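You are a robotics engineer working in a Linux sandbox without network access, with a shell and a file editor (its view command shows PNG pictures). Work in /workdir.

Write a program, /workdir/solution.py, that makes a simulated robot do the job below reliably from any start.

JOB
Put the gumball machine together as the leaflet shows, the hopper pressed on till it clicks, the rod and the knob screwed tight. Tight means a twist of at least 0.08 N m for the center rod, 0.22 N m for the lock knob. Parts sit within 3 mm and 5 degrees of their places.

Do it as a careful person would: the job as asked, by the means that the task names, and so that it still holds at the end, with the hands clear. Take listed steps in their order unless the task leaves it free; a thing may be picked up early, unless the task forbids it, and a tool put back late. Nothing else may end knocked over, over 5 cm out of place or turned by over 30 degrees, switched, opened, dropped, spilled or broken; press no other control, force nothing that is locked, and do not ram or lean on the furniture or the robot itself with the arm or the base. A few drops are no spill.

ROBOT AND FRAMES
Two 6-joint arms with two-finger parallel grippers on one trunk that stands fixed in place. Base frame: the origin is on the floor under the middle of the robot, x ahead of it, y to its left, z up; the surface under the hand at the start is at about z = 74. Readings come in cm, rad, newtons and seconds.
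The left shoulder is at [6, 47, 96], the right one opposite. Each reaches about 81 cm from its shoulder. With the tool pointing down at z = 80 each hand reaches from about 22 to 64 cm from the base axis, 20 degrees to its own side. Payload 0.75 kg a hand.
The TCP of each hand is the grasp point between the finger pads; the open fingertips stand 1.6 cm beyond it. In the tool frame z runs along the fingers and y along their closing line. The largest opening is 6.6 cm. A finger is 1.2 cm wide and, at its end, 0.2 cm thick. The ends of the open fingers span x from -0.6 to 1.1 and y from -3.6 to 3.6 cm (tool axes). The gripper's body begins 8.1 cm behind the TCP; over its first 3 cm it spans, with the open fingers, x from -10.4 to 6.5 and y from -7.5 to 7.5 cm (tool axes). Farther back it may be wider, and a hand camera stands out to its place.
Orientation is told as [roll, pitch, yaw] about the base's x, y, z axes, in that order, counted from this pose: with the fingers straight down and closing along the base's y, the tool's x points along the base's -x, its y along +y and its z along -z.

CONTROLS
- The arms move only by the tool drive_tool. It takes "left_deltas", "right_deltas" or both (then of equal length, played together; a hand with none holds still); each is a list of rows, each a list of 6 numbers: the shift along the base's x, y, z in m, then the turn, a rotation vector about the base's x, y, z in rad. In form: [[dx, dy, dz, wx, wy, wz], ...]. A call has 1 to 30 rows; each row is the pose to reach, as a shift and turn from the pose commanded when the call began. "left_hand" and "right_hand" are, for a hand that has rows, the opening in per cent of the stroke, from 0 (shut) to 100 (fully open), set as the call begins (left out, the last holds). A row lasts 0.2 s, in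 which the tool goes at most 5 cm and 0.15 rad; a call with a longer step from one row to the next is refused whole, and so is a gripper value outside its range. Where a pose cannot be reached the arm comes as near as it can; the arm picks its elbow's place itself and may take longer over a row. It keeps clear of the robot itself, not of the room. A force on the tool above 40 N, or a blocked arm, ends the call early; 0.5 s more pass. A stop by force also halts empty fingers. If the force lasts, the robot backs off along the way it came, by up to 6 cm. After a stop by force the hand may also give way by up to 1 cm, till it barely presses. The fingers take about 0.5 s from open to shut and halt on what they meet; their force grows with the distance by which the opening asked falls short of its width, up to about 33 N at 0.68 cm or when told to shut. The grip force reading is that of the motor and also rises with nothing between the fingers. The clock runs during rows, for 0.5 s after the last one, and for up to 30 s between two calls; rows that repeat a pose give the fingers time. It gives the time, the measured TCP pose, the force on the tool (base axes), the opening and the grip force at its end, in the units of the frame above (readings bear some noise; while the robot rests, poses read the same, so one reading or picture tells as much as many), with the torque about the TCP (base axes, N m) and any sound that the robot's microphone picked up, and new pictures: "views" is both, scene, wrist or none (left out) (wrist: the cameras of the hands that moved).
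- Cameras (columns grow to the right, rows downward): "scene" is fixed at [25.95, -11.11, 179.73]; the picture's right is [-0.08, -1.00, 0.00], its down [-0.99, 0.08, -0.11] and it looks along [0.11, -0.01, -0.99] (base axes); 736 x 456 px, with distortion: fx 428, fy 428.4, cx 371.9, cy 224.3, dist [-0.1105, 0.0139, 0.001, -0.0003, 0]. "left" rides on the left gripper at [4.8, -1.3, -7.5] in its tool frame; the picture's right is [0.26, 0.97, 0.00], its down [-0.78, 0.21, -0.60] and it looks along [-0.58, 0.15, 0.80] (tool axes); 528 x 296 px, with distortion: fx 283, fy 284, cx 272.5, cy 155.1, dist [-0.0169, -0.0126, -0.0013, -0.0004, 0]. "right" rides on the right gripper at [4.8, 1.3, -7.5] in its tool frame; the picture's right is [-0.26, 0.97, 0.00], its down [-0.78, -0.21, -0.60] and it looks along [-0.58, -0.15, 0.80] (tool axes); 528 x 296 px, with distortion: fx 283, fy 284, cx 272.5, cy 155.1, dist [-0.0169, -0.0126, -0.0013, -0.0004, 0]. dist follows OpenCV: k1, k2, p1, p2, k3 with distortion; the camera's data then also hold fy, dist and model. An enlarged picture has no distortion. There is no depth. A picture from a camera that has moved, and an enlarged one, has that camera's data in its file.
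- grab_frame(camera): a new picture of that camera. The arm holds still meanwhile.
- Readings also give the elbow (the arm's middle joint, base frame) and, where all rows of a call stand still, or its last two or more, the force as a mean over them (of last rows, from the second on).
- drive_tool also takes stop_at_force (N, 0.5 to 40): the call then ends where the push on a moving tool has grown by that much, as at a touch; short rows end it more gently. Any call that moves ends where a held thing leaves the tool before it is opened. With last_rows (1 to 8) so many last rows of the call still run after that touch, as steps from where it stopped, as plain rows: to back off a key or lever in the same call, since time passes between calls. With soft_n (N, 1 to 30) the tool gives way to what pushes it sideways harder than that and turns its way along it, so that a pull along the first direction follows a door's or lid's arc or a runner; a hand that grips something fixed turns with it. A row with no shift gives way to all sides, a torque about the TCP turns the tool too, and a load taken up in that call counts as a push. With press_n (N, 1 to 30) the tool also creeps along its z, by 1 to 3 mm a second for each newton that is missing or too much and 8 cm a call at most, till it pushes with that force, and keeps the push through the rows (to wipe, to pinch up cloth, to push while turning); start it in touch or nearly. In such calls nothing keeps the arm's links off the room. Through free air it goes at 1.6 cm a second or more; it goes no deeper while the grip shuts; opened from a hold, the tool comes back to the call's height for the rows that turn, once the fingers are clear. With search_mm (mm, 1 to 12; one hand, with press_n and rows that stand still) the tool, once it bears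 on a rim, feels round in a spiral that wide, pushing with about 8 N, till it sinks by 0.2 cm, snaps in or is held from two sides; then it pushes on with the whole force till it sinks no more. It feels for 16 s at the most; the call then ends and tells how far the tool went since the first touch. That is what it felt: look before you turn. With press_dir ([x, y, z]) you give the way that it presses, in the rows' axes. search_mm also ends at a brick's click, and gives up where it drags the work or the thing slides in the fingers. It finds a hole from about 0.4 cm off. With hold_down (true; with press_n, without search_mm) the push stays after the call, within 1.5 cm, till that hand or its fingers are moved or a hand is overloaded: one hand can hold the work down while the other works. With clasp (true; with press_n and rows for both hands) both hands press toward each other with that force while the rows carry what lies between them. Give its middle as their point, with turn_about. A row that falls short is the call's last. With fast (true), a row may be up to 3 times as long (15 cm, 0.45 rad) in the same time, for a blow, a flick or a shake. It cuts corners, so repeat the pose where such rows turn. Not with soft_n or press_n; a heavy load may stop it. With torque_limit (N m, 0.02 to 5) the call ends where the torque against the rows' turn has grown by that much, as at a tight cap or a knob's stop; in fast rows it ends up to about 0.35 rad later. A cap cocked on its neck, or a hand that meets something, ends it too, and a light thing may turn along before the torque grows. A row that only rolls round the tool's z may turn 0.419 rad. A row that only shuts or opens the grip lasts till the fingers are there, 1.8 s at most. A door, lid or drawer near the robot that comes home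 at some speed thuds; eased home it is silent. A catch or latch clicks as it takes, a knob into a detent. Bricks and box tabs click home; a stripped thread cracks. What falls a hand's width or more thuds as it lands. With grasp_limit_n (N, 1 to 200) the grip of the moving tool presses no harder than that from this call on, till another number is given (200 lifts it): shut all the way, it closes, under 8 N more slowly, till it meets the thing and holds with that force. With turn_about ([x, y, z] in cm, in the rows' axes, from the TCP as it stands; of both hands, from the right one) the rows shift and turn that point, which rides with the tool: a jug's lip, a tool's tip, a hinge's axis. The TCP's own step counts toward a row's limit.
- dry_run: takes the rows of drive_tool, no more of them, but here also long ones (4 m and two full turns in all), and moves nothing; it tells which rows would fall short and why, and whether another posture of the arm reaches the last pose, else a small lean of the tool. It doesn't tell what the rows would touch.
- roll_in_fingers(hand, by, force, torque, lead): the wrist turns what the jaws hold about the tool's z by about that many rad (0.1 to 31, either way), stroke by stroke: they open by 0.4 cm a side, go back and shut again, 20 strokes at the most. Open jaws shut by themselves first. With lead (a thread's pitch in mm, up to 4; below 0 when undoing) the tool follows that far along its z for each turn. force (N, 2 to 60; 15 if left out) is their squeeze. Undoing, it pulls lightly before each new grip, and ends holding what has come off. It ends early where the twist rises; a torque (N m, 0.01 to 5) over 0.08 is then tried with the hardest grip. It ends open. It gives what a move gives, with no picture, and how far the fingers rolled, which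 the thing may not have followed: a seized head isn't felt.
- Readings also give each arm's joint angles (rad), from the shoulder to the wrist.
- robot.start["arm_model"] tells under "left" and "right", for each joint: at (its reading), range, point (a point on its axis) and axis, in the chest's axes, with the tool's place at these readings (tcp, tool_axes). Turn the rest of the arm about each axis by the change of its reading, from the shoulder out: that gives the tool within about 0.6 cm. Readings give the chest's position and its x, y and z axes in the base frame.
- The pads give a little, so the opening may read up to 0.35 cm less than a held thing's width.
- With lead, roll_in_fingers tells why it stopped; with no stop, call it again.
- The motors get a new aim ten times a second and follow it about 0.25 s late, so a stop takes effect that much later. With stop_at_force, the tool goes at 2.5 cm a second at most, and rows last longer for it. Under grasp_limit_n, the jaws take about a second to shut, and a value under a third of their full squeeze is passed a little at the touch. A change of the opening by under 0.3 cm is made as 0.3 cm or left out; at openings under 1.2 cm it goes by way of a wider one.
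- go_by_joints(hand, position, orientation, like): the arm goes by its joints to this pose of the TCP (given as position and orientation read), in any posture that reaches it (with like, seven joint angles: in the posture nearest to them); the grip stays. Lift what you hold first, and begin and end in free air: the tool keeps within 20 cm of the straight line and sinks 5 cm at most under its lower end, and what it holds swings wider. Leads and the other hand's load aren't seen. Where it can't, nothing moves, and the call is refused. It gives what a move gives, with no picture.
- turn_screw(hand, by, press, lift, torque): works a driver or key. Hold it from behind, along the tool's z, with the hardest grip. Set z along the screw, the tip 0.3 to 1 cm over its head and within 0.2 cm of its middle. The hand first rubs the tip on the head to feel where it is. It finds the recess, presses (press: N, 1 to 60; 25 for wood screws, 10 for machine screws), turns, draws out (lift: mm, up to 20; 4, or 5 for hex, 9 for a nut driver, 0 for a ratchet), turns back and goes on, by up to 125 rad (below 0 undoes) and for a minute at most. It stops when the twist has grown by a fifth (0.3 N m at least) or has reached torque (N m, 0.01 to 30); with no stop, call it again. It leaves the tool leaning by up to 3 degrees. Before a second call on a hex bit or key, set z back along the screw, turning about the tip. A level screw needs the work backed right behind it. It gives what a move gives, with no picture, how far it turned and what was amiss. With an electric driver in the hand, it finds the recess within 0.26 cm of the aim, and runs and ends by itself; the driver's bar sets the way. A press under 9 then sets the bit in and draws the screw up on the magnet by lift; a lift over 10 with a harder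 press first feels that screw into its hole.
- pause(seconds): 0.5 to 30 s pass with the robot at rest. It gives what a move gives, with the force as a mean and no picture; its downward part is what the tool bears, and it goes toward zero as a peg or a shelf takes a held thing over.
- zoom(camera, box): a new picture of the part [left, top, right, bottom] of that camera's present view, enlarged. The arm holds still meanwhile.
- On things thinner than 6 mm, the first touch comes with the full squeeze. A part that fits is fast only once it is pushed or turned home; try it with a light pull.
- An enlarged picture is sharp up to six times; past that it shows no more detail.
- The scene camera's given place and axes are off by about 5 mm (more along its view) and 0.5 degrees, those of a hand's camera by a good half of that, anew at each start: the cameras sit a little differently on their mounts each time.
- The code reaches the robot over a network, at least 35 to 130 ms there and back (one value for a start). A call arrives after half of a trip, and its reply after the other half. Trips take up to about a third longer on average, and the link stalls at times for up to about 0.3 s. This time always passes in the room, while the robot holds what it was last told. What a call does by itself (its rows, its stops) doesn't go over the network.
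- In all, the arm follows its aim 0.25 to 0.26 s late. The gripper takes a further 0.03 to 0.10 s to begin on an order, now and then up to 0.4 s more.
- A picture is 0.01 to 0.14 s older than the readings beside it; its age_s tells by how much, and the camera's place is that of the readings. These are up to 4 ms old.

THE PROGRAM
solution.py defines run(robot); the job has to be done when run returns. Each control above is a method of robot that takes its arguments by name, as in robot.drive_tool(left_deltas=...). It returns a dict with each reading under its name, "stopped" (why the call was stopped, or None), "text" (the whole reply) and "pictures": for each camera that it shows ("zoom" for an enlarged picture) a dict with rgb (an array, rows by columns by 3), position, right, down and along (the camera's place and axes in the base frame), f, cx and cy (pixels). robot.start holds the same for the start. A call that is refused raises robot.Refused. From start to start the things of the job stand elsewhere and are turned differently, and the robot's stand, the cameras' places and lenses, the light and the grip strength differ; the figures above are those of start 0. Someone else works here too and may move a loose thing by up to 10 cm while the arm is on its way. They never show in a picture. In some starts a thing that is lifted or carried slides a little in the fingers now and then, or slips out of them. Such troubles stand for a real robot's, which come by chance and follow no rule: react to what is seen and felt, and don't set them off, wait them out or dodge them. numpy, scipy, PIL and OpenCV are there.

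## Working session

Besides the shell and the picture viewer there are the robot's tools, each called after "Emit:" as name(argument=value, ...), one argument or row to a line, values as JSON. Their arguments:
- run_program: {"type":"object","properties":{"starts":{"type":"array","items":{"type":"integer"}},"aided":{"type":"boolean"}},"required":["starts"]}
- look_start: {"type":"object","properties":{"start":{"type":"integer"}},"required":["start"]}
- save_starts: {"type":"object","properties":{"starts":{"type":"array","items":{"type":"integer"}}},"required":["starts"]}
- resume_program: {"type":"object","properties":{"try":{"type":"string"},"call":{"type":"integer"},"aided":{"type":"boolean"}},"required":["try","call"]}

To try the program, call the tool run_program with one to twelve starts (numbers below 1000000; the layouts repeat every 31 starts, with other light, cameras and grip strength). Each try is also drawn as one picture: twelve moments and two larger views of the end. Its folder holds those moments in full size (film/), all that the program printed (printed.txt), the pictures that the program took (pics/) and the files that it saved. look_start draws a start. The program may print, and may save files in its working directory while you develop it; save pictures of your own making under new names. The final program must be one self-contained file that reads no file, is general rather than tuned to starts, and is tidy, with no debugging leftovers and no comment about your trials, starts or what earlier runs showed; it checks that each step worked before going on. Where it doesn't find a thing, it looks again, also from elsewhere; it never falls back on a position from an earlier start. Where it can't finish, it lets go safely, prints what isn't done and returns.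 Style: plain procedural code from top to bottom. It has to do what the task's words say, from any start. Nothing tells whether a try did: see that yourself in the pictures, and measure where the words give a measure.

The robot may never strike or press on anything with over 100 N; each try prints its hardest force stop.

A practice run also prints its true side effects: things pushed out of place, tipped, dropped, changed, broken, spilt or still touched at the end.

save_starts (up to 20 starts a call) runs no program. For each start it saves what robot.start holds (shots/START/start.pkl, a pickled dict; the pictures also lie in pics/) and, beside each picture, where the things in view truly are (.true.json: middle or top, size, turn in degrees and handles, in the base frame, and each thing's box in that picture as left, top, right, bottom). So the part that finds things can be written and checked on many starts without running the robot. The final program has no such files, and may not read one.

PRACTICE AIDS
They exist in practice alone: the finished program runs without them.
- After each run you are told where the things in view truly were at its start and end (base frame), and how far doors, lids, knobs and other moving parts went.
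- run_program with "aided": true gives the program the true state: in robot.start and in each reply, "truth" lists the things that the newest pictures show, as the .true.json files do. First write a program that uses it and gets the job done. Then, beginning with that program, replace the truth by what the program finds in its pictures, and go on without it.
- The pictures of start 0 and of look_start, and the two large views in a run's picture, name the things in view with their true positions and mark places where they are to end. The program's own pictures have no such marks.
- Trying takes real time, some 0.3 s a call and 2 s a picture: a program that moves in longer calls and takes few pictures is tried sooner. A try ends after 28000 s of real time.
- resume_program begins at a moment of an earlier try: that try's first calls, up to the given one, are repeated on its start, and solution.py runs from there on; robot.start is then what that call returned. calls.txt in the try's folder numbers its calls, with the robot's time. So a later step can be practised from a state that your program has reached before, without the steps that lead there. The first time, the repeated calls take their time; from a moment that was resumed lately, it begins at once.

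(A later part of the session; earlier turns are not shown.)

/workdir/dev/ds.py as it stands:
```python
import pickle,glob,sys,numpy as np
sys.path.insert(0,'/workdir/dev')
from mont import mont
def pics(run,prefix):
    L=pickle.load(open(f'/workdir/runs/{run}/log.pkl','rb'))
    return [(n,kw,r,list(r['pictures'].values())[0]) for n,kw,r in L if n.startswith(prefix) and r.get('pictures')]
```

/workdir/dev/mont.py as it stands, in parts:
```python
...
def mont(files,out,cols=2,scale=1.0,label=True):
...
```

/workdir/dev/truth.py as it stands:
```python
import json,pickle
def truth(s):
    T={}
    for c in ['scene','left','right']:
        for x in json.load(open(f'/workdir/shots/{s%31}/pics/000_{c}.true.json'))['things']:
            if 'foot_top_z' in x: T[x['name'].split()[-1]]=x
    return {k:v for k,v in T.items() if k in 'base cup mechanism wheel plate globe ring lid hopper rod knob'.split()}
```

```bash
cd /workdir/dev && cat vis.py kin.py
```

```text
import cv2
import numpy as np
from scipy.spatial.transform import Rotation


# ---------------------------------------------------------------- poses (4 x 4 matrices, cm)

def turn(vector):
    return Rotation.from_rotvec(np.array(vector, float)).as_matrix()


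def turn_vector(rot):
    return Rotation.from_matrix(rot).as_rotvec()


def pose(place=(0, 0, 0), rot=None, yaw=0.0):
    out = np.eye(4)
    out[:3, :3] = turn([0, 0, yaw]) if rot is None else rot
    out[:3, 3] = place
    return out


def inverse(t):
    return pose(-t[:3, :3].T @ t[:3, 3], t[:3, :3].T)


def apply(t, points):
    return np.asarray(points, float) @ t[:3, :3].T + t[:3, 3]


def twist(step, pivot):
    """The motion that turns by step[3:] about the pivot and then shifts by step[:3]."""
    rot = turn(step[3:])
    return pose(pivot - rot @ pivot + step[:3], rot)


def yaw_of(t):
    return float(np.arctan2(t[1, 0] - t[0, 1], t[0, 0] + t[1, 1]))


def tilt_of(t):
    return float(np.arccos(np.clip(t[2, 2], -1, 1)))


def wrap(angle, period=2 * np.pi):
    return (angle + period / 2) % period - period / 2


def length(vector):
    return float(np.linalg.norm(vector))


# ---------------------------------------------------------------- meshes

def loft(loops, colour, closed=False):
    """A solid through counter-clockwise loops of equal length, listed bottom, outside, top."""
    loops = np.array(loops, float)
    count, n = loops.shape[:2]
    faces = [[k * n + i, k * n + (i + 1) % n, (k + 1) % count * n + (i + 1) % n, (k + 1) % count * n + i]
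             for k in range(count - (not closed)) for i in range(n)]
    if not closed:
        faces += [list(range(n - 1, -1, -1)), list(range((count - 1) * n, count * n))]
    return {"points": loops.reshape(-1, 3), "faces": faces, "colours": [colour] * len(faces)}


def lathe(profile, colour, closed=False, sides=40):
    angles = np.arange(sides) * 2 * np.pi / sides
    return loft([[(r * np.cos(a), r * np.sin(a), z) for a in angles] for r, z in profile], colour, closed)


def prism(outline, low, high, colour):
    return loft([[(x, y, z) for x, y in outline] for z in (low, high)], colour)


def block(x0, x1, y0, y1, low, high, colour):
    return prism([(x0, y0), (x1, y0), (x1, y1), (x0, y1)], low, high, colour)


def oblong(x, y, z, cut):
    """A level rectangle of these half sizes with its corners cut."""
    return [(a, b, z) for a, b in [(x, cut - y), (x, y - cut), (x - cut, y), (cut - x, y),
                                   (-x, y - cut), (-x, cut - y), (cut - x, -y), (x - cut, -y)]]


def moved(piece, t):
    return dict(piece, points=apply(t, piece["points"]))


def mesh(*pieces):
    """Joins pieces and lists their face normals and their edges with the two faces at each."""
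    points, faces, colours = np.zeros((0, 3)), [], []
    for piece in pieces:
        faces += [np.array(face) + len(points) for face in piece["faces"]]
        points = np.vstack([points, piece["points"]])
        colours += piece["colours"]
    normals = np.array([np.cross(points[f], points[np.roll(f, -1)]).sum(0) for f in faces])
    normals /= np.linalg.norm(normals, axis=1, keepdims=True) + 1e-12
    owner = {(a, b): k for k, f in enumerate(faces) for a, b in zip(f, np.roll(f, -1))}
    edges = np.array([(a, b, k, owner[b, a]) for (a, b), k in owner.items() if a < b])
    return {"points": points, "faces": faces, "normals": normals, "edges": edges, "colours": np.array(colours),
            "first": np.array([f[0] for f in faces]),
            "sharp": (normals[edges[:, 2]] * normals[edges[:, 3]]).sum(1) < 0.8}


# ---------------------------------------------------------------- pictures

def make_view(picture):
    """A picture without distortion, with its camera's pose and lens."""
    rgb, f, cx, cy = picture["rgb"], picture["f"], picture["cx"], picture["cy"]
    if picture.get("dist") is not None:
        lens = np.array([[f, 0, cx], [0, picture.get("fy", f), cy], [0, 0, 1.0]])
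        plain = np.array([[f, 0, cx], [0, f, cy], [0, 0, 1.0]])
        maps = cv2.initUndistortRectifyMap(lens, np.array(picture["dist"], float), None, plain,
                                           rgb.shape[1::-1], cv2.CV_32FC1)
        rgb = cv2.remap(rgb, *maps, cv2.INTER_CUBIC, borderMode=cv2.BORDER_REPLICATE)
    u, _, vt = np.linalg.svd(np.array([picture["right"], picture["down"], picture["along"]], float).T)
    image = cv2.GaussianBlur(np.sqrt(rgb.astype(np.float32) + 12) * 16, (0, 0), 0.8)
    return {"rgb": rgb, "image": image, "pose": pose(picture["position"], u @ vt), "f": f,
            "centre": np.array([cx, cy], float), "size": np.array(rgb.shape[1::-1])}


def pixels(view, points):
    local = apply(inverse(view["pose"]), points)
    return local[..., :2] / np.maximum(local[..., 2:], 0.3) * view["f"] + view["centre"]


def rays(view, uv):
    flat = (np.asarray(uv, float) - view["centre"]) / view["f"]
    return np.concatenate([flat, np.ones(flat.shape[:-1] + (1,))], -1) @ view["pose"][:3, :3].T


def on_level(view, uv, z):
    ray, eye = rays(view, uv), view["pose"][:3, 3]
    return eye + ray * (z - eye[2]) / ray[..., 2:]


def render(view, things):
    """Which face shows at each pixel (0: none), and each face's plane, colour and thing."""
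    width, height = view["size"]
    nearness = np.zeros((height, width), np.float32)
    index = np.zeros((height, width), np.int32)
    planes, normals, colours, owners = [np.zeros((1, 3))], [np.zeros((1, 3))], [[TABLE]], [[-1]]
    count, (cx, cy), f = 1, view["centre"], view["f"]
    xs, ys = np.arange(width, dtype=np.float32), np.arange(height, dtype=np.float32)[:, None]
    for number, (shape, place) in enumerate(things):
        local = inverse(view["pose"]) @ place
        points, normal = apply(local, shape["points"]), shape["normals"] @ local[:3, :3].T
        offset = (normal * points[shape["first"]]).sum(1)
        plane = normal / np.minimum(offset, -1e-6)[:, None] @ np.array([[1 / f, 0, -cx / f], [0, 1 / f, -cy / f], [0, 0, 1]])
        uv = np.clip(points[:, :2] / np.maximum(points[:, 2:], 0.3) * f + view["centre"], -3e4, 3e4)
        fine = np.round(uv * 16).astype(np.int32)
        for k in np.flatnonzero((offset < -1e-3) & (shape["colours"] != GLASS)):
            face = shape["faces"][k]
            corners = fine[face]
            x0, y0, w, h = cv2.boundingRect(corners >> 4)
            x1, y1, x0, y0 = min(x0 + w + 1, width), min(y0 + h + 1, height), max(x0, 0), max(y0, 0)
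            if x1 <= x0 or y1 <= y0:
                continue
            mask = np.zeros((y1 - y0, x1 - x0), np.uint8)
            cv2.fillPoly(mask, [corners - np.int32([x0 * 16, y0 * 16])], 1, shift=4)
            a, b, c = plane[k].tolist()
            near = np.minimum(a * xs[x0:x1] + (b * ys[y0:y1] + c), 1 / max(points[face, 2].min(), 0.3))
            mask = mask.view(bool) & (near > nearness[y0:y1, x0:x1])
            nearness[y0:y1, x0:x1][mask] = near[mask]
            index[y0:y1, x0:x1][mask] = count + k
        count += len(plane)
        planes.append(plane), normals.append(normal), colours.append(shape["colours"]), owners.append([number] * len(plane))
    return {"index": index, "nearness": nearness, "planes": np.vstack(planes), "normals": np.vstack(normals),
            "colours": np.concatenate(colours), "owners": np.concatenate(owners)}


def edge_samples(view, movers, others, spacing=5.0, margin=7):
    """Points on the edges of the movers that the camera should see, with their directions and the colours beside them."""
    drawn = render(view, movers + others)
    eye, found = view["pose"][:3, 3], []
    for number, (shape, place) in enumerate(movers):
        points = apply(place, shape["points"])
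        facing = ((shape["normals"] @ place[:3, :3].T) * (eye - points[shape["first"]])).sum(1) > 0
        a, b, f1, f2 = shape["edges"].T
        glass = shape["colours"][f1] == GLASS
        keep = np.flatnonzero((facing[f1] != facing[f2]) | (shape["sharp"] & (facing[f1] | glass)))
        uv = pixels(view, points)
        sizes = np.minimum(np.linalg.norm(uv[a[keep]] - uv[b[keep]], axis=1), 2000) / spacing
        ends = np.cumsum(sizes)
        marks = np.arange(0.5, ends[-1])
        which = np.searchsorted(ends, marks)
        along, edge = 1 - (ends[which] - marks) / sizes[which], keep[which]
        way = points[b[edge]] - points[a[edge]]
        found.append(np.column_stack([points[a[edge]] + way * along[:, None], way / np.linalg.norm(way, axis=1, keepdims=True),
                                      glass[edge], np.full(len(edge), number), edge, along]))
    found = np.vstack(found)
    uv = pixels(view, found[:, :3])
    depth = apply(inverse(view["pose"]), found[:, :3])[:, 2]
    inside = ((uv > 5) & (uv < view["size"] - 6)).all(1) & (depth > 2)
    found, uv, depth = found[inside], uv[inside], depth[inside]
    normal = edge_normals(view, found[:, :3], found[:, 3:6])
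    sides = [drawn["index"][tuple(np.round(uv + side * normal).astype(int).T[::-1])] for side in (-2, 2)]
    gaps = [1 / np.maximum((drawn["planes"][s, :2] * uv).sum(1) + drawn["planes"][s, 2], 1e-4) - depth for s in sides]
    colours = np.column_stack([drawn["colours"][s] for s in sides])
    nearest = cv2.erode(drawn["nearness"], np.ones((3, 3), np.uint8))[tuple(np.round(uv).astype(int).T[::-1])]
    seen = (np.minimum(*gaps) > -0.25) & (1 / np.maximum(nearest, 1e-4) > depth - 0.25)
    real = (((drawn["normals"][sides[0]] * drawn["normals"][sides[1]]).sum(1) < 0.85) | (np.abs(gaps[0] - gaps[1]) > 0.2)
            | (colours[:, 0] != colours[:, 1]) | (found[:, 6] > 0))
    if others:
        cover = np.where(drawn["owners"][drawn["index"]] >= len(movers), drawn["nearness"], 0).astype(np.float32)
        cover = cv2.dilate(cover, np.ones((2 * margin + 1,) * 2, np.uint8))[tuple(np.round(uv).astype(int).T[::-1])]
        seen &= 1 / np.maximum(cover, 1e-4) > depth - 0.6
    keep = seen & real
    return {"points": found[keep, :3], "ways": found[keep, 3:6], "colours": colours[keep], "source": found[keep, 7:],
            "glass": found[keep, 6] > 0}


def edge_normals(view, points, ways):
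    way = pixels(view, points + 0.01 * ways) - pixels(view, points)
    return way[:, ::-1] * [1, -1] / (np.linalg.norm(way, axis=1, keepdims=True) + 1e-9)


def edge_profiles(view, uv, normal, reach):
    """The colour steps across each edge point, from -reach to reach pixels."""
    steps = np.arange(-reach - 1, reach + 2)[None, :, None] * normal[:, None]
    total = 0
    for side in (-2, 0, 2):
        spots = (uv[:, None] + steps + side * (normal[:, ::-1] * [1, -1])[:, None]).astype(np.float32)
        total = total + cv2.remap(view["image"], spots[..., 0], spots[..., 1], cv2.INTER_LINEAR, borderMode=cv2.BORDER_REPLICATE)
    return (total[:, 2:] - total[:, :-2]) / 6


TABLE, RED, BLACK, STEEL, GOLD, WHITE, BLUE, GLASS, FINGER = range(9)
from vis import *
SHOULDER = {"left": np.array([6.0, 47.0, 96.0]), "right": np.array([6.0, -47.0, 96.0])}
LINKS = np.array([[0, 0, 0], [6, 0, 30], [0, 0, 30], [0, 0, 0], [0, 0, 0], [0, 0, 20.0]])
AXES = np.array([[0, 0, 1], [0, 1, 0], [0, 1, 0], [0, 0, 1], [0, 1, 0], [0, 0, 1.0]])
DOWN = np.diag([-1.0, 1, -1])


def forward(hand, joints):
    """The tool's pose and the Jacobian (shift and turn of the tool in base axes) at these joint angles."""
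    rot, place, axes, places = np.eye(3), SHOULDER[hand], [], []
    for angle, axis, link in zip(joints, AXES, LINKS):
        axes.append(rot @ axis), places.append(place)
        rot = rot @ turn(axis * angle)
        place = place + rot @ link
    return pose(place, rot), np.vstack([np.cross(axes, place - np.array(places)).T, np.array(axes).T])


def joints_for(hand, tool):
    wrist = tool[:3, 3] - LINKS[5, 2] * tool[:3, 2] - SHOULDER[hand]
    upper, fore, span = length(LINKS[1]), length(LINKS[2]), length(wrist)
    crook = np.arctan2(LINKS[1, 0], LINKS[1, 2])
    bend = np.arccos(np.clip((span ** 2 - upper ** 2 - fore ** 2) / (2 * upper * fore), -1, 1))
    heading = np.arctan2(wrist[1], wrist[0])
    pitch = np.arctan2(length(wrist[:2]), wrist[2]) - np.arctan2(fore * np.sin(bend), upper + fore * np.cos(bend))
    m = (turn([0, 0, heading]) @ turn([0, pitch + bend, 0])).T @ tool[:3, :3]
    return np.array([heading, pitch - crook, bend + crook, np.arctan2(m[1, 2], m[0, 2]), np.arccos(np.clip(m[2, 2], -1, 1)),
                     np.arctan2(m[2, 1], -m[2, 0])])


def read_pose(reply, hand):
    return pose(reply[hand + "_position"], Rotation.from_euler("xyz", reply[hand + "_orientation"]).as_matrix() @ DOWN)


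def difference(a, b):
    """The shift and turn, in base axes, that lead from pose b to pose a."""
    return np.r_[a[:3, 3] - b[:3, 3], turn_vector(a[:3, :3] @ b[:3, :3].T)]
```

```bash
cd /workdir/dev && cat shapes.py P.json; cat cal.py
```

```text
from vis import *
P0=dict(
 base=dict(pl=6.4,plh=1.0,plr=0.15,w=5.2,wi=4.6,top=9.0,floor=4.0,sl=2.2,slz=4.5,rx=2.62,rt=0.3,rl=2.0,rh=0.6,ry0=-1.9,ry1=3.2,rsa=-1.3,rsb=2.7,dw=1.5,dz0=1.5,dz1=3.8,dt=0.5),
 cup=dict(x=2.5,y=2.4,h=3.8,t=0.25,fl=0.3,c=0.15),
 mechanism=dict(fw=2.8,ft=0.25,gw=2.1,gt=0.75,bw=2.7,bt=1.2,h=4.5,hw=1.7,hy0=0.6,hy1=1.5,hz0=1.6,hz1=2.4,sw=1.3,sy0=0.02,sy1=0.3,dr=1.3),
 hopper=dict(w=5.2,z0=0.5,z1=1.0,ro=3.8,ri=3.6,zc=2.6,pr=0.5,pz=4.0,sr=0.3,top=5.0,sp=4.5),
 wheel=dict(ro=3.4,ri=3.05,h=0.8,hr=1.05,hi=0.55,top=2.5,st=0.15,ch=0.1),
 plate=dict(ro=3.4,hr=1.6,hi=1.2,top=1.6,bh=0.3,ba=0.45),
 rod=dict(hr=0.8,hh=7.0,sr=0.35,top=11.0),
 stand=dict(w=2.5,h=2.5,hole=0.95),
 globe=dict(R=5.95,zc=4.8,nb=3.5,nbi=3.25,nt=3.9,nti=3.65,top=9.6),
 ring=dict(ro=4.4,ri=3.3,h=1.2,t=0.4,rs=4.0),
 lid=dict(ro=4.85,h0=0.4,r1=4.5,h1=0.7,h2=1.7,br=1.4,top=3.1,hole=0.4),
 knob=dict(r=1.4,h=1.4,r1=1.1,h1=1.85,r2=0.5,top=2.1))
def build(n,p):
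    p=type('o',(),p)
    if n=='base':
        w,i,s=p.w,p.wi,p.sl
        return mesh(loft([oblong(p.pl,p.pl,0.05,.15),oblong(p.pl,p.pl,p.plh-p.plr,.15),oblong(p.pl-p.plr,p.pl-p.plr,p.plh,.1)],RED),
          block(-w,w,-w,w,p.plh,p.floor,RED),
          prism([(s,-w),(w,-w),(w,w),(-w,w),(-w,-w),(-s,-w),(-s,-i),(-i,-i),(-i,i),(i,i),(i,-i),(s,-i)],p.floor,p.top,RED),
          block(-s,s,-w,-i,p.floor,p.slz,RED),
          block(p.rx,p.rx+p.rt,p.rsa,p.rsb,p.floor,p.floor+p.rh,RED),block(-p.rx-p.rt,-p.rx,p.rsa,p.rsb,p.floor,p.floor+p.rh,RED),
          block(-p.rl,p.rl,p.ry0-p.rt,p.ry0,p.floor,p.floor+p.rh,RED),block(-p.rl,p.rl,p.ry1,p.ry1+p.rt,p.floor,p.floor+p.rh,RED),
          block(-p.dw,p.dw,-w-p.dt,-w,p.dz0,p.dz1,STEEL))
    if n=='cup':
        return mesh(loft([oblong(p.x,p.y,0,p.c),oblong(p.x,p.y,p.h,p.c),oblong(p.x-p.t,p.y-p.t,p.h,.05),oblong(p.x-p.t,p.y-p.t,p.fl,.05)],BLACK))
    if n=='mechanism':  # origin in the middle of the groove, handle toward -y
        a=-p.gt/2-p.ft;b=-p.gt/2;c=p.gt/2;d=c+p.bt
        half=[(p.fw,a),(p.fw,b),(p.gw,b),(p.gw,c),(p.bw,c),(p.bw,d)]
        return mesh(prism(half+[(-x,y) for x,y in half[::-1]],0,p.h,STEEL),block(-p.hw,p.hw,a-p.hy1,a-p.hy0,p.hz0,p.hz1,GOLD),
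           block(-p.sw,p.sw,a+p.sy0,a+p.sy1,p.h-.1,p.h+.01,BLACK))
    if n=='hopper':
        return mesh(block(-p.w,p.w,-p.w,p.w,p.z0,p.z1,RED),block(-p.sp,p.sp,-p.sp,p.sp,0,p.z0,RED),lathe([(p.ri,p.z1),(p.ro,p.z1),(p.ro,p.zc),(p.ri,p.zc)],RED,True),
          lathe([(p.pr,p.z1),(p.pr,p.pz)],RED,sides=16),lathe([(p.sr,p.pz),(p.sr,p.top)],STEEL,sides=16))
    if n=='wheel':
        return mesh(lathe([(p.ri,0),(p.ro,0),(p.ro,p.h),(p.ri,p.h)],WHITE,True),lathe([(p.hi,0),(p.hr,0),(p.hr,p.top-p.ch),(p.hr-p.ch,p.top),(p.hi,p.top)],WHITE,True,24),
          *[moved(block(1.0,p.ri+.02,-p.st,p.st,0,p.h,WHITE),pose(yaw=k*np.pi/3)) for k in range(6)])
    if n=='plate':
        A=np.linspace(-p.ba,p.ba,6)
        o=[(p.ro*np.cos(a),p.ro*np.sin(a)) for a in A]+[(1.5*np.cos(a),1.5*np.sin(a)) for a in A[::-1]]
        return mesh(lathe([(p.hi,0),(p.hr,0),(p.hr,p.top),(p.hi,p.top)],BLUE,True,32),*[moved(prism(o,0,p.bh,BLUE),pose(yaw=k*2*np.pi/3)) for k in range(3)])
    if n=='rod':
        return mesh(lathe([(p.hr,0),(p.hr,p.hh)],STEEL,sides=6),lathe([(p.sr,p.hh),(p.sr,p.top)],STEEL,sides=16))
    if n=='stand':
        return mesh(loft([oblong(p.w,p.w,0,.08),oblong(p.w,p.w,p.h,.08),oblong(p.hole,p.hole,p.h,.01),oblong(p.hole,p.hole,.4,.01)],BLACK))
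    if n=='globe':
        a0=-np.arccos(p.nb/p.R);a1=np.arccos(p.nt/p.R)
        zs=getattr(p,'zs',p.R)
        pr=[(p.nbi,0),(p.nb,0)]+[(p.R*np.cos(a),p.zc+zs*np.sin(a)) for a in np.linspace(a0,a1,15)]+[(p.nt,p.top),(p.nti,p.top)]
        return mesh(lathe(pr,GLASS,True,48))
    if n=='ring':
        return mesh(lathe([(p.rs,0),(p.ro,0),(p.ro,p.h),(p.ri,p.h),(p.ri,p.h-p.t),(p.rs,p.h-p.t)],BLACK,True,48))
    if n=='lid':
        return mesh(lathe([(p.hole,0),(p.ro,0),(p.ro,p.h0),(p.r1,p.h1),(p.br,p.h2),(p.br,p.top),(p.hole,p.top)],RED,True,48))
    if n=='knob':
        return mesh(lathe([(p.r,0),(p.r,p.h),(p.r1,p.h1),(p.r2,p.top)],GOLD,sides=24))
{"base": {"pl": 6.4, "plh": 1.109, "plr": 0.191, "w": 5.196, "wi": 4.621, "top": 9.0, "floor": 4.194, "sl": 2.293, "slz": 4.477, "rx": 2.752, "rt": 0.224, "rl": 2.049, "rh": 0.535, "ry0": -1.823, "ry1": 3.287, "rsa": -1.413, "rsb": 2.999, "dw": 1.506, "dz0": 1.399, "dz1": 3.847, "dt": 0.555}, "cup": {"x": 2.5, "y": 2.4, "h": 3.8, "t": 0.208, "fl": 0.084, "c": 0.15}, "mechanism": {"fw": 2.8, "ft": 0.351, "gw": 2.174, "gt": 0.786, "bw": 2.754, "bt": 1.138, "h": 4.5, "hw": 1.673, "hy0": 0.54, "hy1": 1.293, "hz0": 1.472, "hz1": 2.062, "sw": 1.277, "sy0": 0.041, "sy1": 0.259, "dr": 1.3}, "hopper": {"w": 5.2, "z0": 0.643, "z1": 1.078, "ro": 3.628, "ri": 3.616, "zc": 2.933, "pr": 0.484, "pz": 3.669, "sr": 0.234, "top": 5.0, "sp": 4.5}, "wheel": {"ro": 3.4, "ri": 3.035, "h": 0.885, "hr": 1.065, "hi": 0.548, "top": 2.5, "st": 0.2, "ch": 0.008}, "plate": {"ro": 3.4, "hr": 1.698, "hi": 1.217, "top": 1.6, "bh": 0.341, "ba": 0.488}, "rod": {"hr": 0.8, "hh": 7.0, "sr": 0.35, "top": 11.0}, "stand": {"w": 2.471, "h": 2.432, "hole": 1.042}, "globe": {"R": 5.95, "zc": 4.698, "nb": 3.844, "nbi": 3.826, "nt": 3.84, "nti": 3.632, "top": 9.6}, "ring":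 {"ro": 4.4, "ri": 3.322, "h": 1.2, "t": 0.424, "rs": 3.615}, "lid": {"ro": 4.85, "h0": 0.251, "r1": 4.382, "h1": 0.96, "h2": 1.793, "br": 1.585, "top": 3.1, "hole": 0.394}, "knob": {"r": 1.4, "h": 1.403, "r1": 1.217, "h1": 1.745, "r2": 0.612, "top": 2.1}}import sys,json,os; sys.path.insert(0,'/workdir/dev')
from shapes import *
from ds import *
from truth import truth
np.set_printoptions(precision=2,suppress=True,linewidth=200)
def params():
    P={k:dict(v) for k,v in P0.items()}
    if os.path.exists('/workdir/dev/P.json'):
        for k,v in json.load(open('/workdir/dev/P.json')).items(): P[k].update(v)
    return P
def overlay(view,movers,others=[],scale=1,col=(0,255,0)):
    S=edge_samples(view,movers,others,spacing=3/scale*1.5)
    im=cv2.resize(view['rgb'],None,fx=scale,fy=scale,interpolation=cv2.INTER_CUBIC)
    for u,v in (pixels(view,S['points'])+.5)*scale-.5:
        im[int(round(v)),int(round(u))]=col
    return im
def tpose(x,n):
    T=pose([x['centre'][0],x['centre'][1],74.4 if n=='rod' else 74],yaw=np.radians(x['yaw']))
    return T
def oriented(view,blur):
    im=view['image']; gx=cv2.Sobel(im,cv2.CV_32F,1,0)/8; gy=cv2.Sobel(im,cv2.CV_32F,0,1)/8
    xx,xy,yy=(gx*gx).sum(2),(gx*gy).sum(2),(gy*gy).sum(2)
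    out=[]
    for a in np.arange(12)*np.pi/12:
        c,s=np.cos(a),np.sin(a)
        e=np.sqrt(np.maximum(c*c*xx+2*c*s*xy+s*s*yy,0)); t=np.sqrt(np.maximum(s*s*xx-2*c*s*xy+c*c*yy,0))
        e=np.maximum(e-2*t,0)
        out.append(cv2.GaussianBlur(e/(e+5),(0,0),blur))
    return out
def shift_search(view,S,reach,O):
    uv=np.round(pixels(view,S['points'])).astype(int); n=edge_normals(view,S['points'],S['ways'])
    k=np.round(np.arctan2(n[:,1],n[:,0])/np.pi*12).astype(int)%12
    Op=[cv2.copyMakeBorder(o,reach,reach,reach,reach,cv2.BORDER_CONSTANT) for o in O]
    sc=np.zeros((2*reach+1,)*2,np.float32)
    for (u,v),j in zip(uv,k): sc+=Op[j][v:v+2*reach+1,u:u+2*reach+1]
    v,u=np.unravel_index(sc.argmax(),sc.shape)
    return np.array([u-reach,v-reach]),sc.max()/len(uv)
def match(view,S,sig):
    uv=pixels(view,S['points']); n=edge_normals(view,S['points'],S['ways']); L=int(sig*2.5)+2
    g=np.linalg.norm(edge_profiles(view,uv,n,L),axis=2); d=np.arange(-L,L+1)
    pk=np.zeros_like(g,bool); pk[:,1:-1]=(g[:,1:-1]>g[:,:-2])&(g[:,1:-1]>=g[:,2:])
    s=pk*g/(g+6)*np.exp(-d**2/2/sig**2); j=np.clip(s.argmax(1),1,2*L-1); r=np.arange(len(g))
    a,b,c=g[r,j-1],g[r,j],g[r,j+1]
    off=d[j]+np.clip((a-c)/(2*(a-2*b+c)-1e-6),-.5,.5)
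    return uv,n,off,s[r,j]*(b>1.5)
def jac(view,P,n,pivot):
    Rm=view['pose'][:3,:3]; Q=apply(inverse(view['pose']),P)
    g=np.column_stack([n,-(n*Q[:,:2]).sum(1)/Q[:,2]])*view['f']/Q[:,2:]@Rm.T
    return np.hstack([g,np.cross(P-pivot,g)])
def fit1(view,M,T,sd,sigs=(6,4,3,2,1.5,1.2),others=[]):
    for sig in sigs:
        S=edge_samples(view,[(M,T)],others)
        for it in range(3):
            uv,n,off,w=match(view,S,sig); piv=T[:3,3]+[0,0,2]; J=jac(view,S['points'],n,piv)
            st=np.linalg.solve(J.T@(J*w[:,None])/sig**2+np.diag(1/np.square(sd)),J.T@(w*off)/sig**2)
            D=twist(st,piv); T=D@T; S['points']=apply(D,S['points']); S['ways']=S['ways']@D[:3,:3].T
    return T,w.mean()
def locate(view,M,T,reach,sd,yaws=(0,),O=None,turncam=False):
    O=O or oriented(view,2); best=None
    for y in yaws:
        T1=T@pose(yaw=y); S=edge_samples(view,[(M,T1)],[])
        if len(S['points'])<10: continue
        sh,sc=shift_search(view,S,reach,O)
        if best is None or sc>best[0]: best=(sc,sh,T1)
    _,sh,T1=best; c=T1[:3,3]+[0,0,2]; uv=pixels(view,c)
    if turncam:
        a,b=rays(view,uv),rays(view,uv+sh); T1=twist(np.r_[0,0,0,np.cross(a,b)/length(a)/length(b)],view['pose'][:3,3])@T1
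    else: T1=pose(on_level(view,uv+sh,c[2])-c)@T1
    return fit1(view,M,T1,sd)
```

```bash
cd /workdir/dev && cat lib0.py shapefit.py ds.py mont.py truth.py plot.py e5.py e3.py; ls /workdir/start0/pics /workdir/shots/0; cat /workdir/shots/0/*true.json | head -c 3000
```

```text
import pickle, time
import numpy as np, cv2
from scipy.spatial.transform import Rotation as Rot
R0=np.diag([-1.,1,-1])
def rv(v): return Rot.from_rotvec(v).as_matrix()
def logr(R): return Rot.from_matrix(R).as_rotvec()
def Rz(a): return rv([0,0,a])
def rpy2R(o): return Rot.from_euler('xyz',o).as_matrix()@R0
SH={'left':np.array([6,47,96.]),'right':np.array([6,-47,96.])}
class Bot:
    def __init__(s,robot):
        s.r=robot; s.last=robot.start; s.log=[('start',{},robot.start)]
        s.cmd={h:s.pose(h) for h in ('left','right')}
    def pose(s,h): return np.array(s.last[h+'_position'],float), rpy2R(s.last[h+'_orientation'])
    def call(s,name,tag=None,**kw):
        r=getattr(s.r,name)(**kw)
        if 'left_position' in r: s.last=r
        s.log.append((name if tag is None else tag,dict(kw,cmd=dict(s.cmd)),r)); return r
    def move(s,h,p,R=None,step=3.0,astep=0.12,hold=0,grip=None,**kw):
        p=np.array(p,float)
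        if R is None: R=s.cmd[h][1]
        while True:
            p0,Rc=s.cmd[h]; d=p-p0; w=logr(R@Rc.T)
            n=max(1,int(np.ceil(max(np.linalg.norm(d)/step,np.linalg.norm(w)/astep))))
            m=min(n,30-hold)
            rows=[list(d/100*i/n)+list(w*i/n) for i in range(1,m+1)]
            rows+= [rows[-1]]*hold
            k=dict(kw); k[h+'_deltas']=rows
            if grip is not None: k[h+'_hand']=grip
            s.cmd[h]=(p0+d*m/n, rv(w*m/n)@Rc)
            r=s.call('drive_tool',**k)
            if r['stopped']: print('STOP',r['stopped']); return r
            if m==n: return r
    def save(s,name='log.pkl'): pickle.dump(s.log,open(name,'wb'))
def down(yaw=0,lean=0,az=0):
    # tool leaning by `lean` toward azimuth az
    return rv(np.array([np.sin(az),-np.cos(az),0])*lean)@Rz(yaw)@R0
CAMP={'left':np.array([4.8,-1.3,-7.5]),'right':np.array([4.8,1.3,-7.5])}
CAMR={'left':np.array([[0.26,0.97,0],[-0.78,0.21,-0.60],[-0.58,0.15,0.80]]),'right':np.array([[-0.26,0.97,0],[-0.78,-0.21,-0.60],[-0.58,-0.15,0.80]])}
def proj(pic,P):
    Q=(np.atleast_2d(P)-pic['position'])@np.array([pic['right'],pic['down'],pic['along']]).T
    x=Q[:,:2]/Q[:,2:]
    if 'dist' in pic:
        k1,k2,p1,p2,k3=pic['dist']; r2=(x**2).sum(1,keepdims=True); x=x*(1+k1*r2+k2*r2**2)
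    return x*[pic['f'],pic.get('fy',pic['f'])]+[pic['cx'],pic['cy']]
def park(b):
    for h,s in(('left',1),('right',-1)):
        p=b.cmd[h][0].copy(); p[2]=max(p[2],104); b.move(h,p)
        b.move(h,[30,s*60,106],down(s*0.4),step=4.5)
def heading(h,p): return np.arctan2(p[1]-SH[h][1],p[0]-SH[h][0])
def view(b,h,target,dist,lean,daz=0,zoom=3,tag=''):
    az=heading(h,target)+daz
    R=down(az,np.radians(lean),az)
    ray=CAMR[h].T@np.array([0,(100-155)/283,1]); ray/=np.linalg.norm(ray)
    p=np.array(target)-R@(CAMP[h]+ray*dist)
    r=b.move(h,p,R,views='wrist',tag='view '+tag)
    if zoom:
        u,v=proj(r['pictures'][h],np.array(target))[0]
        b.call('zoom',tag='zoom '+tag,camera=h,box=[int(max(0,u-264/zoom)),int(max(0,v-148/zoom)),int(u+264/zoom),int(v+148/zoom)])
    return p
from cal import *
FIX=dict(base='pl top',cup='x y h c',mechanism='fw h',hopper='w top sp',wheel='ro top',plate='ro top',rod='hr top',globe='R top',ring='ro h',lid='ro top',knob='r top',stand='')
def fingers0(h,r,width=6.6):
    from lib0 import rpy2R
    T=pose(r[h+'_position'],rpy2R(r[h+'_orientation'])); out=[]
    for s in(1,-1):
        L=[[(x0,y0),(x1,y0),(x1,y1),(x0,y1)] for x0,x1,y0,y1 in((-2.2,2.8,3.1,6.0),(-0.9,1.3,3.1,3.9))]
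        L=[[(x,s*y,z) for x,y in l[::s]] for l,z in zip(L,(-5.5,1.9))]
        out.append((mesh(loft(L,FINGER)),T))
    return out
def views(n,P,runs):
    M=build(n,P[n]); out=[]; nn='rod' if n=='stand' else n
    for run in runs:
        s=int(run.split('start')[1]); T0=tpose(truth(s)[nn],n)
        if n=='plate': T0=T0@pose(yaw=np.radians(28.5))
        for _,_,_,p in pics(run,'szoom '+nn):
            v=make_view(p); sd=[1,1,.2,.005,.005,.03]
            T,sc=locate(v,M,T0,40,sd); out.append(dict(v=v,T=T,sd=sd,o=[],sc=sc,T0=T0,kind='s'))
        for _,kw,r,p in pics(run,'zoom '+nn):
            v=make_view(p); sd=[1,1,1,.05,.05,.05]; h=kw['camera']
            T,sc=locate(v,M,T0,90,sd,turncam=True)
            L=pickle.load(open(f'/workdir/runs/{run}/log.pkl','rb'))
            i=[k for k,(a,b,c) in enumerate(L) if c.get('pictures') and 'zoom' in c['pictures'] and np.array_equal(c['pictures']['zoom']['rgb'],p['rgb'])][0]
            o=fingers0(h,L[i-1][2])
            T,sc=fit1(v,M,T,sd,others=o)
            out.append(dict(v=v,T=T,sd=sd,o=o,sc=sc,T0=T0,kind='w'))
    return out
def refine(n,P,V,sigs=(6,5,4,3,3,2,2,2,1.5,1.5,1.5)):
    names=[k for k in P[n] if k not in FIX[n].split()]
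    for sig in sigs:
        M=build(n,P[n]); dV=[]
        for k in names:
            q=dict(P[n]); q[k]+=1e-3; dV.append((build(n,q)['points']-M['points'])/1e-3)
        dV=np.array(dV); H=np.eye(len(names))/0.1**2; g=np.zeros(len(names)); keep=[]
        for w_ in V:
            v,T=w_['v'],w_['T']; S=edge_samples(v,[(M,T)],w_['o'],spacing=3)
            uv,nr,off,w=match(v,S,sig); piv=T[:3,3]+[0,0,2]; J=jac(v,S['points'],nr,piv)
            e=M['edges'][S['source'][:,1].astype(int)]; t=S['source'][:,2][None,:,None]
            dP=(dV[:,e[:,0]]*(1-t)+dV[:,e[:,1]]*t)@T[:3,:3].T
            K=(dP*J[None,:,:3]).sum(2).T; w=w/sig**2
            A=np.linalg.inv(J.T@(J*w[:,None])+np.diag(1/np.square(w_['sd']))*(30 if w_['kind']=='s' else 1)); B=J.T@(K*w[:,None]); c=J.T@(w*off)
            H+=K.T@(K*w[:,None])-B.T@A@B; g+=K.T@(w*off)-B.T@A@c; keep.append((A,B,c,piv)); w_['sc']=w.mean()*sig**2
        d=np.linalg.solve(H,g)
        for k,x in zip(names,d): P[n][k]=round(float(P[n][k]+x),3)
        for w_,(A,B,c,piv) in zip(V,keep): w_['T']=twist(A@(c-B@d),piv)@w_['T']
if __name__=='__main__':
    P=params(); runs=['005_start0','005_start7','005_start5']
    for n in sys.argv[1:]:
        V=views(n,P,runs); m=np.median([x['sc'] for x in V]); print(n,np.array([x['sc'] for x in V]))
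        V=[x for x in V if x['sc']>.7*m]
        refine(n,P,V); print('  ',P[n],np.array([x['sc'] for x in V]))
        pickle.dump(V,open(f'/tmp/V_{n}.pkl','wb'))
    json.dump(P,open('/workdir/dev/P.json','w'))
import pickle,glob,sys,numpy as np
sys.path.insert(0,'/workdir/dev')
from mont import mont
def pics(run,prefix):
    L=pickle.load(open(f'/workdir/runs/{run}/log.pkl','rb'))
    return [(n,kw,r,list(r['pictures'].values())[0]) for n,kw,r in L if n.startswith(prefix) and r.get('pictures')]
import sys
from PIL import Image, ImageDraw
def mont(files,out,cols=2,scale=1.0,label=True):
    ims=[Image.open(f).convert('RGB') if isinstance(f,str) else Image.fromarray(f) for f in files]
    ims=[i.resize((int(i.width*scale),int(i.height*scale)),Image.LANCZOS) for i in ims]
    w=max(i.width for i in ims);h=max(i.height for i in ims)
    rows=(len(ims)+cols-1)//cols
    W=Image.new('RGB',(w*cols,h*rows))
    for k,i in enumerate(ims):
        if label and isinstance(files[k],str):
            ImageDraw.Draw(i).text((2,2),files[k].split('/')[-1],fill=(255,255,0))
        W.paste(i,((k%cols)*w,(k//cols)*h))
    W.save(out)
if __name__=='__main__':
    mont(sys.argv[4:],sys.argv[1],int(sys.argv[2]),float(sys.argv[3]))
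import json,pickle
def truth(s):
    T={}
    for c in ['scene','left','right']:
        for x in json.load(open(f'/workdir/shots/{s%31}/pics/000_{c}.true.json'))['things']:
            if 'foot_top_z' in x: T[x['name'].split()[-1]]=x
    return {k:v for k,v in T.items() if k in 'base cup mechanism wheel plate globe ring lid hopper rod knob'.split()}
import numpy as np,cv2
def panel(series,title='',w=260,h=240,lim=None):
    im=np.full((h,w,3),255,np.uint8); X=np.concatenate([s[0] for s in series]);Y=np.concatenate([s[1] for s in series])
    x0,x1=X.min(),X.max()+1e-9; y0,y1=lim or (Y.min(),Y.max()+1e-9)
    C=[(200,0,0),(0,0,200),(0,150,0),(200,120,0),(150,0,150),(0,0,0)]
    f=lambda x,y:np.column_stack([5+(x-x0)/(x1-x0)*(w-10),h-5-(y-y0)/(y1-y0)*(h-25)]).astype(np.int32)
    if y0<0<y1: cv2.polylines(im,[f(np.array([x0,x1]),np.zeros(2))],False,(190,190,190))
    for k,(x,y) in enumerate(series):
        p=f(np.array(x),np.array(y)); cv2.polylines(im,[p],False,C[k%6])
        for q in p: cv2.circle(im,tuple(map(int,q)),1,C[k%6],-1)
    cv2.putText(im,f'{title} {y0:.3g}..{y1:.3g}',(2,12),0,.4,(0,0,0)); cv2.rectangle(im,(0,0),(w-1,h-1),(0,0,0)); return im
def run(robot):
    b=Bot(robot); rng=np.random.default_rng(0)
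    for h in b.cmd: b.cmd[h]=(b.cmd[h][0],R0)
    park(b)
    base={'left':pose([42,14,94],down(-.7)),'right':pose([40,-14,97],down(.7))}
    for h in base: b.move(h,base[h][:3,3],base[h][:3,:3])
    for mode in range(6):
        bias={h:np.zeros(6) for h in base}
        for k in range(14):
            kw={}; tg={}
            for h in base:
                T=pose(np.r_[rng.normal(size=2)*.1,0])@base[h]; tg[h]=T
                q=joints_for(h,T)+bias[h]; up=joints_for(h,pose([0,0,2])@T)-joints_for(h,T)
                s=np.where(np.abs(up)>1e-3,np.sign(up),1)
                side=np.array([.015,0,0,-.03,0,.03]); allb=s*np.array([.015,.05,.03,.03,.03,.03])
                if mode==0: path=[q+up+side]*2+[q+up]*2+[q+up*.5,q]
                if mode==1: path=[q+up+side]*2+[q]
                if mode==2: path=[q+up+side]*2+[q+(up+side)*a for a in(.75,.5,.25,0)]
                if mode==3: path=[q+allb]*3+[q]
                if mode==4: path=[q+allb*a for a in (.6,.6,-.45,-.45,.3,.3,-.2,-.2,.1,0)]
                if mode==5: path=[q+allb]*3+[q+allb*a for a in (.6,.3,.1,0)]
                rows=[difference(forward(h,x)[0],pose(*b.cmd[h]))*[.01,.01,.01,1,1,1] for x in path]
                kw[h+'_deltas']=[list(x) for x in rows]; E=forward(h,q)[0]; b.cmd[h]=(E[:3,3],E[:3,:3])
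            r=b.call('drive_tool',tag='m%d'%mode,fast=True,**kw); b.log[-1][1]['tg']=tg
            if k<2:
                for h in base: bias[h]+=joints_for(h,tg[h])-joints_for(h,read_pose(r,h))
    b.save()
def run(robot):
    b=Bot(robot); rng=np.random.default_rng(1)
    for h in b.cmd: b.cmd[h]=(b.cmd[h][0],R0)
    park(b)
    r=b.call('grab_frame',camera='scene'); pic=r['pictures']['scene']
    T={x['name'].split()[-1]:x for x in r['truth']} if isinstance(r['truth'],list) else {x['name'].split()[-1]:x for x in r['truth']['things']}
    c=np.array(T['base']['centre']); h='left' if c[1]>0 else 'right'
    def shot(tag):
        r=b.last; R=rpy2R(r[h+'_orientation']); p=np.array(r[h+'_position'])
        q=CAMR[h]@(R.T@(c-p)-CAMP[h]); u,v=q[:2]/q[2]*283+[272,155]
        u=np.clip(u,170,358); v=np.clip(v,96,200)
        b.call('zoom',tag=tag,camera=h,box=[int(u-165),int(v-92),int(u+165),int(v+92)]); b.log[-1][1]['state']=r
    def place(yaw,lean,dist,u=0):
        az=heading(h,c); R=down(az+yaw,lean,az)
        ray=CAMR[h].T@np.array([u,(100-155)/283,1]); ray/=np.linalg.norm(ray)
        return c-R@(CAMP[h]+ray*dist),R
    for i in range(24):
        b.move(h,*place(rng.uniform(-1.3,1.3),rng.uniform(0,.4),rng.uniform(24,29),rng.uniform(-.15,.15))); shot('big')
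    p,R=place(0,0,25); b.move(h,p,R); shot('small')
    for i in range(36):
        d=rng.normal(size=3)*[1,1,.7]*(1 if i%2 else .4); b.move(h,p+d,rv(rng.normal(size=3)*.015)@R); shot('small')
    b.move(h,[30,np.sign(SH[h][1])*45,100],down(0))
    for g in [100,70,40,15,0]:
        b.move(h,b.cmd[h][0],grip=g,hold=4,views='wrist',tag='fing')
        b.call('zoom',tag='zfing',camera=h,box=[132,20,412,177]); b.log[-1][1]['state']=b.last
    b.save()
/workdir/shots/0:
pics
start.pkl

/workdir/start0/pics:
000_left.json
000_left.png
000_right.json
000_right.png
000_scene.json
000_scene.pngcat: '/workdir/shots/0/*true.json': No such file or directory
```

View /workdir/start0/pics/000_scene.png

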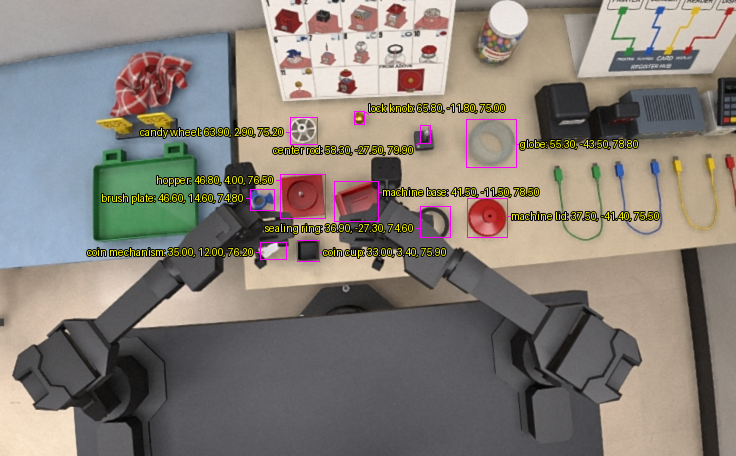

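```bash
cd /workdir && python3 -c "
import json
d=json.load(open('shots/0/pics/000_scene.true.json'))
for k,v in d.items():
    if k!='things': print(k,v)
for t in d['things']: print(t)
"; ls runs/004_start1/pics | head -40; ls runs/003_start1/pics | head; python3 -c "
import pickle
s=pickle.load(open('/workdir/shots/0/start.pkl','rb'))
print(s.keys()); print(s['text'][:3000])"
```

```text
time_s 0.0
{'name': 'machine base', 'centre': [41.5, -11.5, 78.5], 'size': [12.8, 12.8, 9.0], 'yaw': 14.0, 'tilt': 0, 'foot_top_z': [74.0, 83.0], 'box': [334, 181, 378, 221]}
{'name': 'coin cup', 'centre': [33.0, 3.4, 75.9], 'size': [5.0, 4.8, 3.8], 'yaw': -93.0, 'tilt': 0, 'foot_top_z': [74.0, 77.8], 'box': [297, 240, 319, 261]}
{'name': 'coin mechanism', 'centre': [35.0, 12.0, 76.2], 'size': [5.6, 3.7, 4.5], 'yaw': 121.0, 'tilt': 0, 'foot_top_z': [74.0, 78.5], 'box': [260, 242, 286, 259]}
{'name': 'candy wheel', 'centre': [63.9, 2.9, 75.2], 'size': [6.8, 6.8, 2.5], 'yaw': 34.0, 'tilt': 0, 'foot_top_z': [74.0, 76.5], 'box': [290, 117, 317, 144]}
{'name': 'brush plate', 'centre': [46.6, 14.6, 74.8], 'size': [6.8, 6.3, 1.6], 'yaw': 11.0, 'tilt': 0, 'foot_top_z': [74.0, 75.6], 'box': [250, 189, 274, 210]}
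{'name': 'globe', 'centre': [55.3, -43.5, 78.8], 'size': [11.9, 11.9, 9.6], 'yaw': -126.0, 'tilt': 0, 'foot_top_z': [74.0, 83.6], 'box': [466, 119, 516, 167]}
{'name': 'sealing ring', 'centre': [36.9, -27.3, 74.6], 'size': [8.8, 8.8, 1.2], 'yaw': 117.0, 'tilt': 0, 'foot_top_z': [74.0, 75.2], 'box': [420, 206, 450, 237]}
{'name': 'machine lid', 'centre': [37.5, -41.4, 75.5], 'size': [9.7, 9.7, 3.1], 'yaw': 103.0, 'tilt': 0, 'foot_top_z': [74.0, 77.1], 'box': [467, 198, 507, 237]}
{'name': 'hopper', 'centre': [46.8, 4.0, 76.5], 'size': [10.4, 10.4, 5.0], 'yaw': -90.0, 'tilt': 0, 'foot_top_z': [74.0, 79.0], 'box': [280, 174, 325, 218]}
{'name': 'center rod', 'centre': [58.3, -27.5, 79.9], 'size': [1.6, 1.6, 11.0], 'yaw': 90.0, 'tilt': 0, 'foot_top_z': [74.4, 85.4], 'box': [420, 125, 430, 143]}
{'name': 'lock knob', 'centre': [65.8, -11.8, 75.0], 'size': [2.8, 2.8, 2.1], 'yaw': 93.0, 'tilt': 0, 'foot_top_z': [74.0, 76.1], 'box': [354, 111, 364, 124]}
000_left.json
000_left.png
000_right.json
000_right.png
000_scene.json
000_scene.png
169_left.json
169_left.png
169_scene.json
169_scene.png
171_left.json
171_left.png
173_left.json
173_left.png
176_left.json
176_left.png
177_right.json
177_right.png
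178_right.json
178_right.png
179_right.json
179_right.png
180_right.json
180_right.png
182_left.json
182_left.png
000_left.json
000_left.png
000_right.json
000_right.png
000_scene.json
000_scene.png
001_left.json
001_left.png
001_right.json
001_right.png
dict_keys(['stopped', 'text', 'clock', 'left_position', 'left_orientation', 'left_ft_force', 'left_moment', 'left_gripper_width', 'left_gripper_force', 'left_joint angles', 'left_elbow', 'right_position', 'right_orientation', 'right_ft_force', 'right_moment', 'right_gripper_width', 'right_gripper_force', 'right_joint angles', 'right_elbow', 'chest position', 'chest axes', 'pictures', 'arm_model'])
clock: 0.0
left_position: [34.33, 8.5, 99.36]
left_orientation: [0.012, 0.009, -0.002]
left_ft_force: [-0.3, 0.1, -0.2]
left_moment: [-0.05, 0.03, -0.03]
left_gripper_width: 6.6
left_gripper_force: 0.1
left_joint angles: [0.935, 0.438, 0.0, 1.176, 0.0, 1.541, 0.934]
left_elbow: [16.7, 32.41, 120.58]
right_position: [32.44, -14.2, 102.57]
right_orientation: [-0.007, 0.005, 0.002]
right_ft_force: [-0.7, -0.1, -0.7]
right_moment: [-0.02, 0.02, 0.0]
right_gripper_width: 6.6
right_gripper_force: 0.1
right_joint angles: [0.892, 0.218, 0.0, 1.4, 0.002, 1.532, 0.89]
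right_elbow: [13.7, -37.4, 123.99]
chest position: [-0.02, -0.01, 96.01]
chest axes: [[1.0, 0.0, 0.0], [0.0, 1.0, 0.0], [0.0, 0.0, 1.0]]
```

```bash
cd /workdir && python3 -c "
import sys; sys.path.insert(0,'dev')
from ds import *
import pickle
L=pickle.load(open('runs/004_start1/log.pkl','rb'))
print([(i,n,list(r.get('pictures',{}) or {})) for i,(n,kw,r) in enumerate(L) if r.get('pictures')])
L=pickle.load(open('runs/006_start0/log.pkl','rb'))
print([r for n,kw,r in L if 'truth' in r][1]['truth'])
"; ls /tmp/*.png | head -50
```

```text
[(0, 'start', ['scene', 'right', 'left']), (148, 'drive_tool', ['scene', 'left']), (150, 'grab_frame', ['left']), (152, 'grab_frame', ['left']), (154, 'grab_frame', ['left']), (155, 'drive_tool', ['right']), (156, 'drive_tool', ['right']), (157, 'drive_tool', ['right']), (158, 'drive_tool', ['right']), (159, 'grab_frame', ['left'])]
[{'name': 'machine base', 'centre': [41.5, -11.5, 78.5], 'size': [12.8, 12.8, 9.0], 'yaw': 14.0, 'tilt': 0, 'foot_top_z': [74.0, 83.0]}, {'name': 'coin cup', 'centre': [33.0, 3.4, 75.9], 'size': [5.0, 4.8, 3.8], 'yaw': -93.0, 'tilt': 0, 'foot_top_z': [74.0, 77.8]}, {'name': 'coin mechanism', 'centre': [35.0, 12.0, 76.2], 'size': [5.6, 3.7, 4.5], 'yaw': 121.0, 'tilt': 0, 'foot_top_z': [74.0, 78.5]}, {'name': 'candy wheel', 'centre': [63.9, 2.9, 75.2], 'size': [6.8, 6.8, 2.5], 'yaw': 34.0, 'tilt': 0, 'foot_top_z': [74.0, 76.5]}, {'name': 'brush plate', 'centre': [46.6, 14.6, 74.8], 'size': [6.8, 6.3, 1.6], 'yaw': 11.0, 'tilt': 0, 'foot_top_z': [74.0, 75.6]}, {'name': 'globe', 'centre': [55.3, -43.5, 78.8], 'size': [11.9, 11.9, 9.6], 'yaw': -126.0, 'tilt': 0, 'foot_top_z': [74.0, 83.6]}, {'name': 'sealing ring', 'centre': [36.9, -27.3, 74.6], 'size': [8.8, 8.8, 1.2], 'yaw': 117.0, 'tilt': 0, 'foot_top_z': [74.0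, 75.2]}, {'name': 'machine lid', 'centre': [37.5, -41.4, 75.5], 'size': [9.7, 9.7, 3.1], 'yaw': 103.0, 'tilt': 0, 'foot_top_z': [74.0, 77.1]}, {'name': 'hopper', 'centre': [46.8, 4.0, 76.5], 'size': [10.4, 10.4, 5.0], 'yaw': -90.0, 'tilt': 0, 'foot_top_z': [74.0, 79.0]}, {'name': 'center rod', 'centre': [58.3, -27.5, 79.9], 'size': [1.6, 1.6, 11.0], 'yaw': 90.0, 'tilt': 0, 'foot_top_z': [74.4, 85.4]}, {'name': 'lock knob', 'centre': [65.8, -11.8, 75.0], 'size': [2.8, 2.8, 2.1], 'yaw': 93.0, 'tilt': 0, 'foot_top_z': [74.0, 76.1]}]
/tmp/a.png
/tmp/b.png
/tmp/m0.png
/tmp/m1.png
/tmp/m2.png
/tmp/m3.png
```

```bash
cd /workdir && python3 -c "
import sys; sys.path.insert(0,'dev')
from ds import *
A=[p['rgb'] for _,_,_,p in pics('006_start0','fing')]; B=[p['rgb'] for _,_,_,p in pics('006_start0','zfing')]
mont([A[0],B[0],A[2],B[2],A[4],B[4]],'/tmp/a.png',2,1.3)
"
```

```text
(no output)
```

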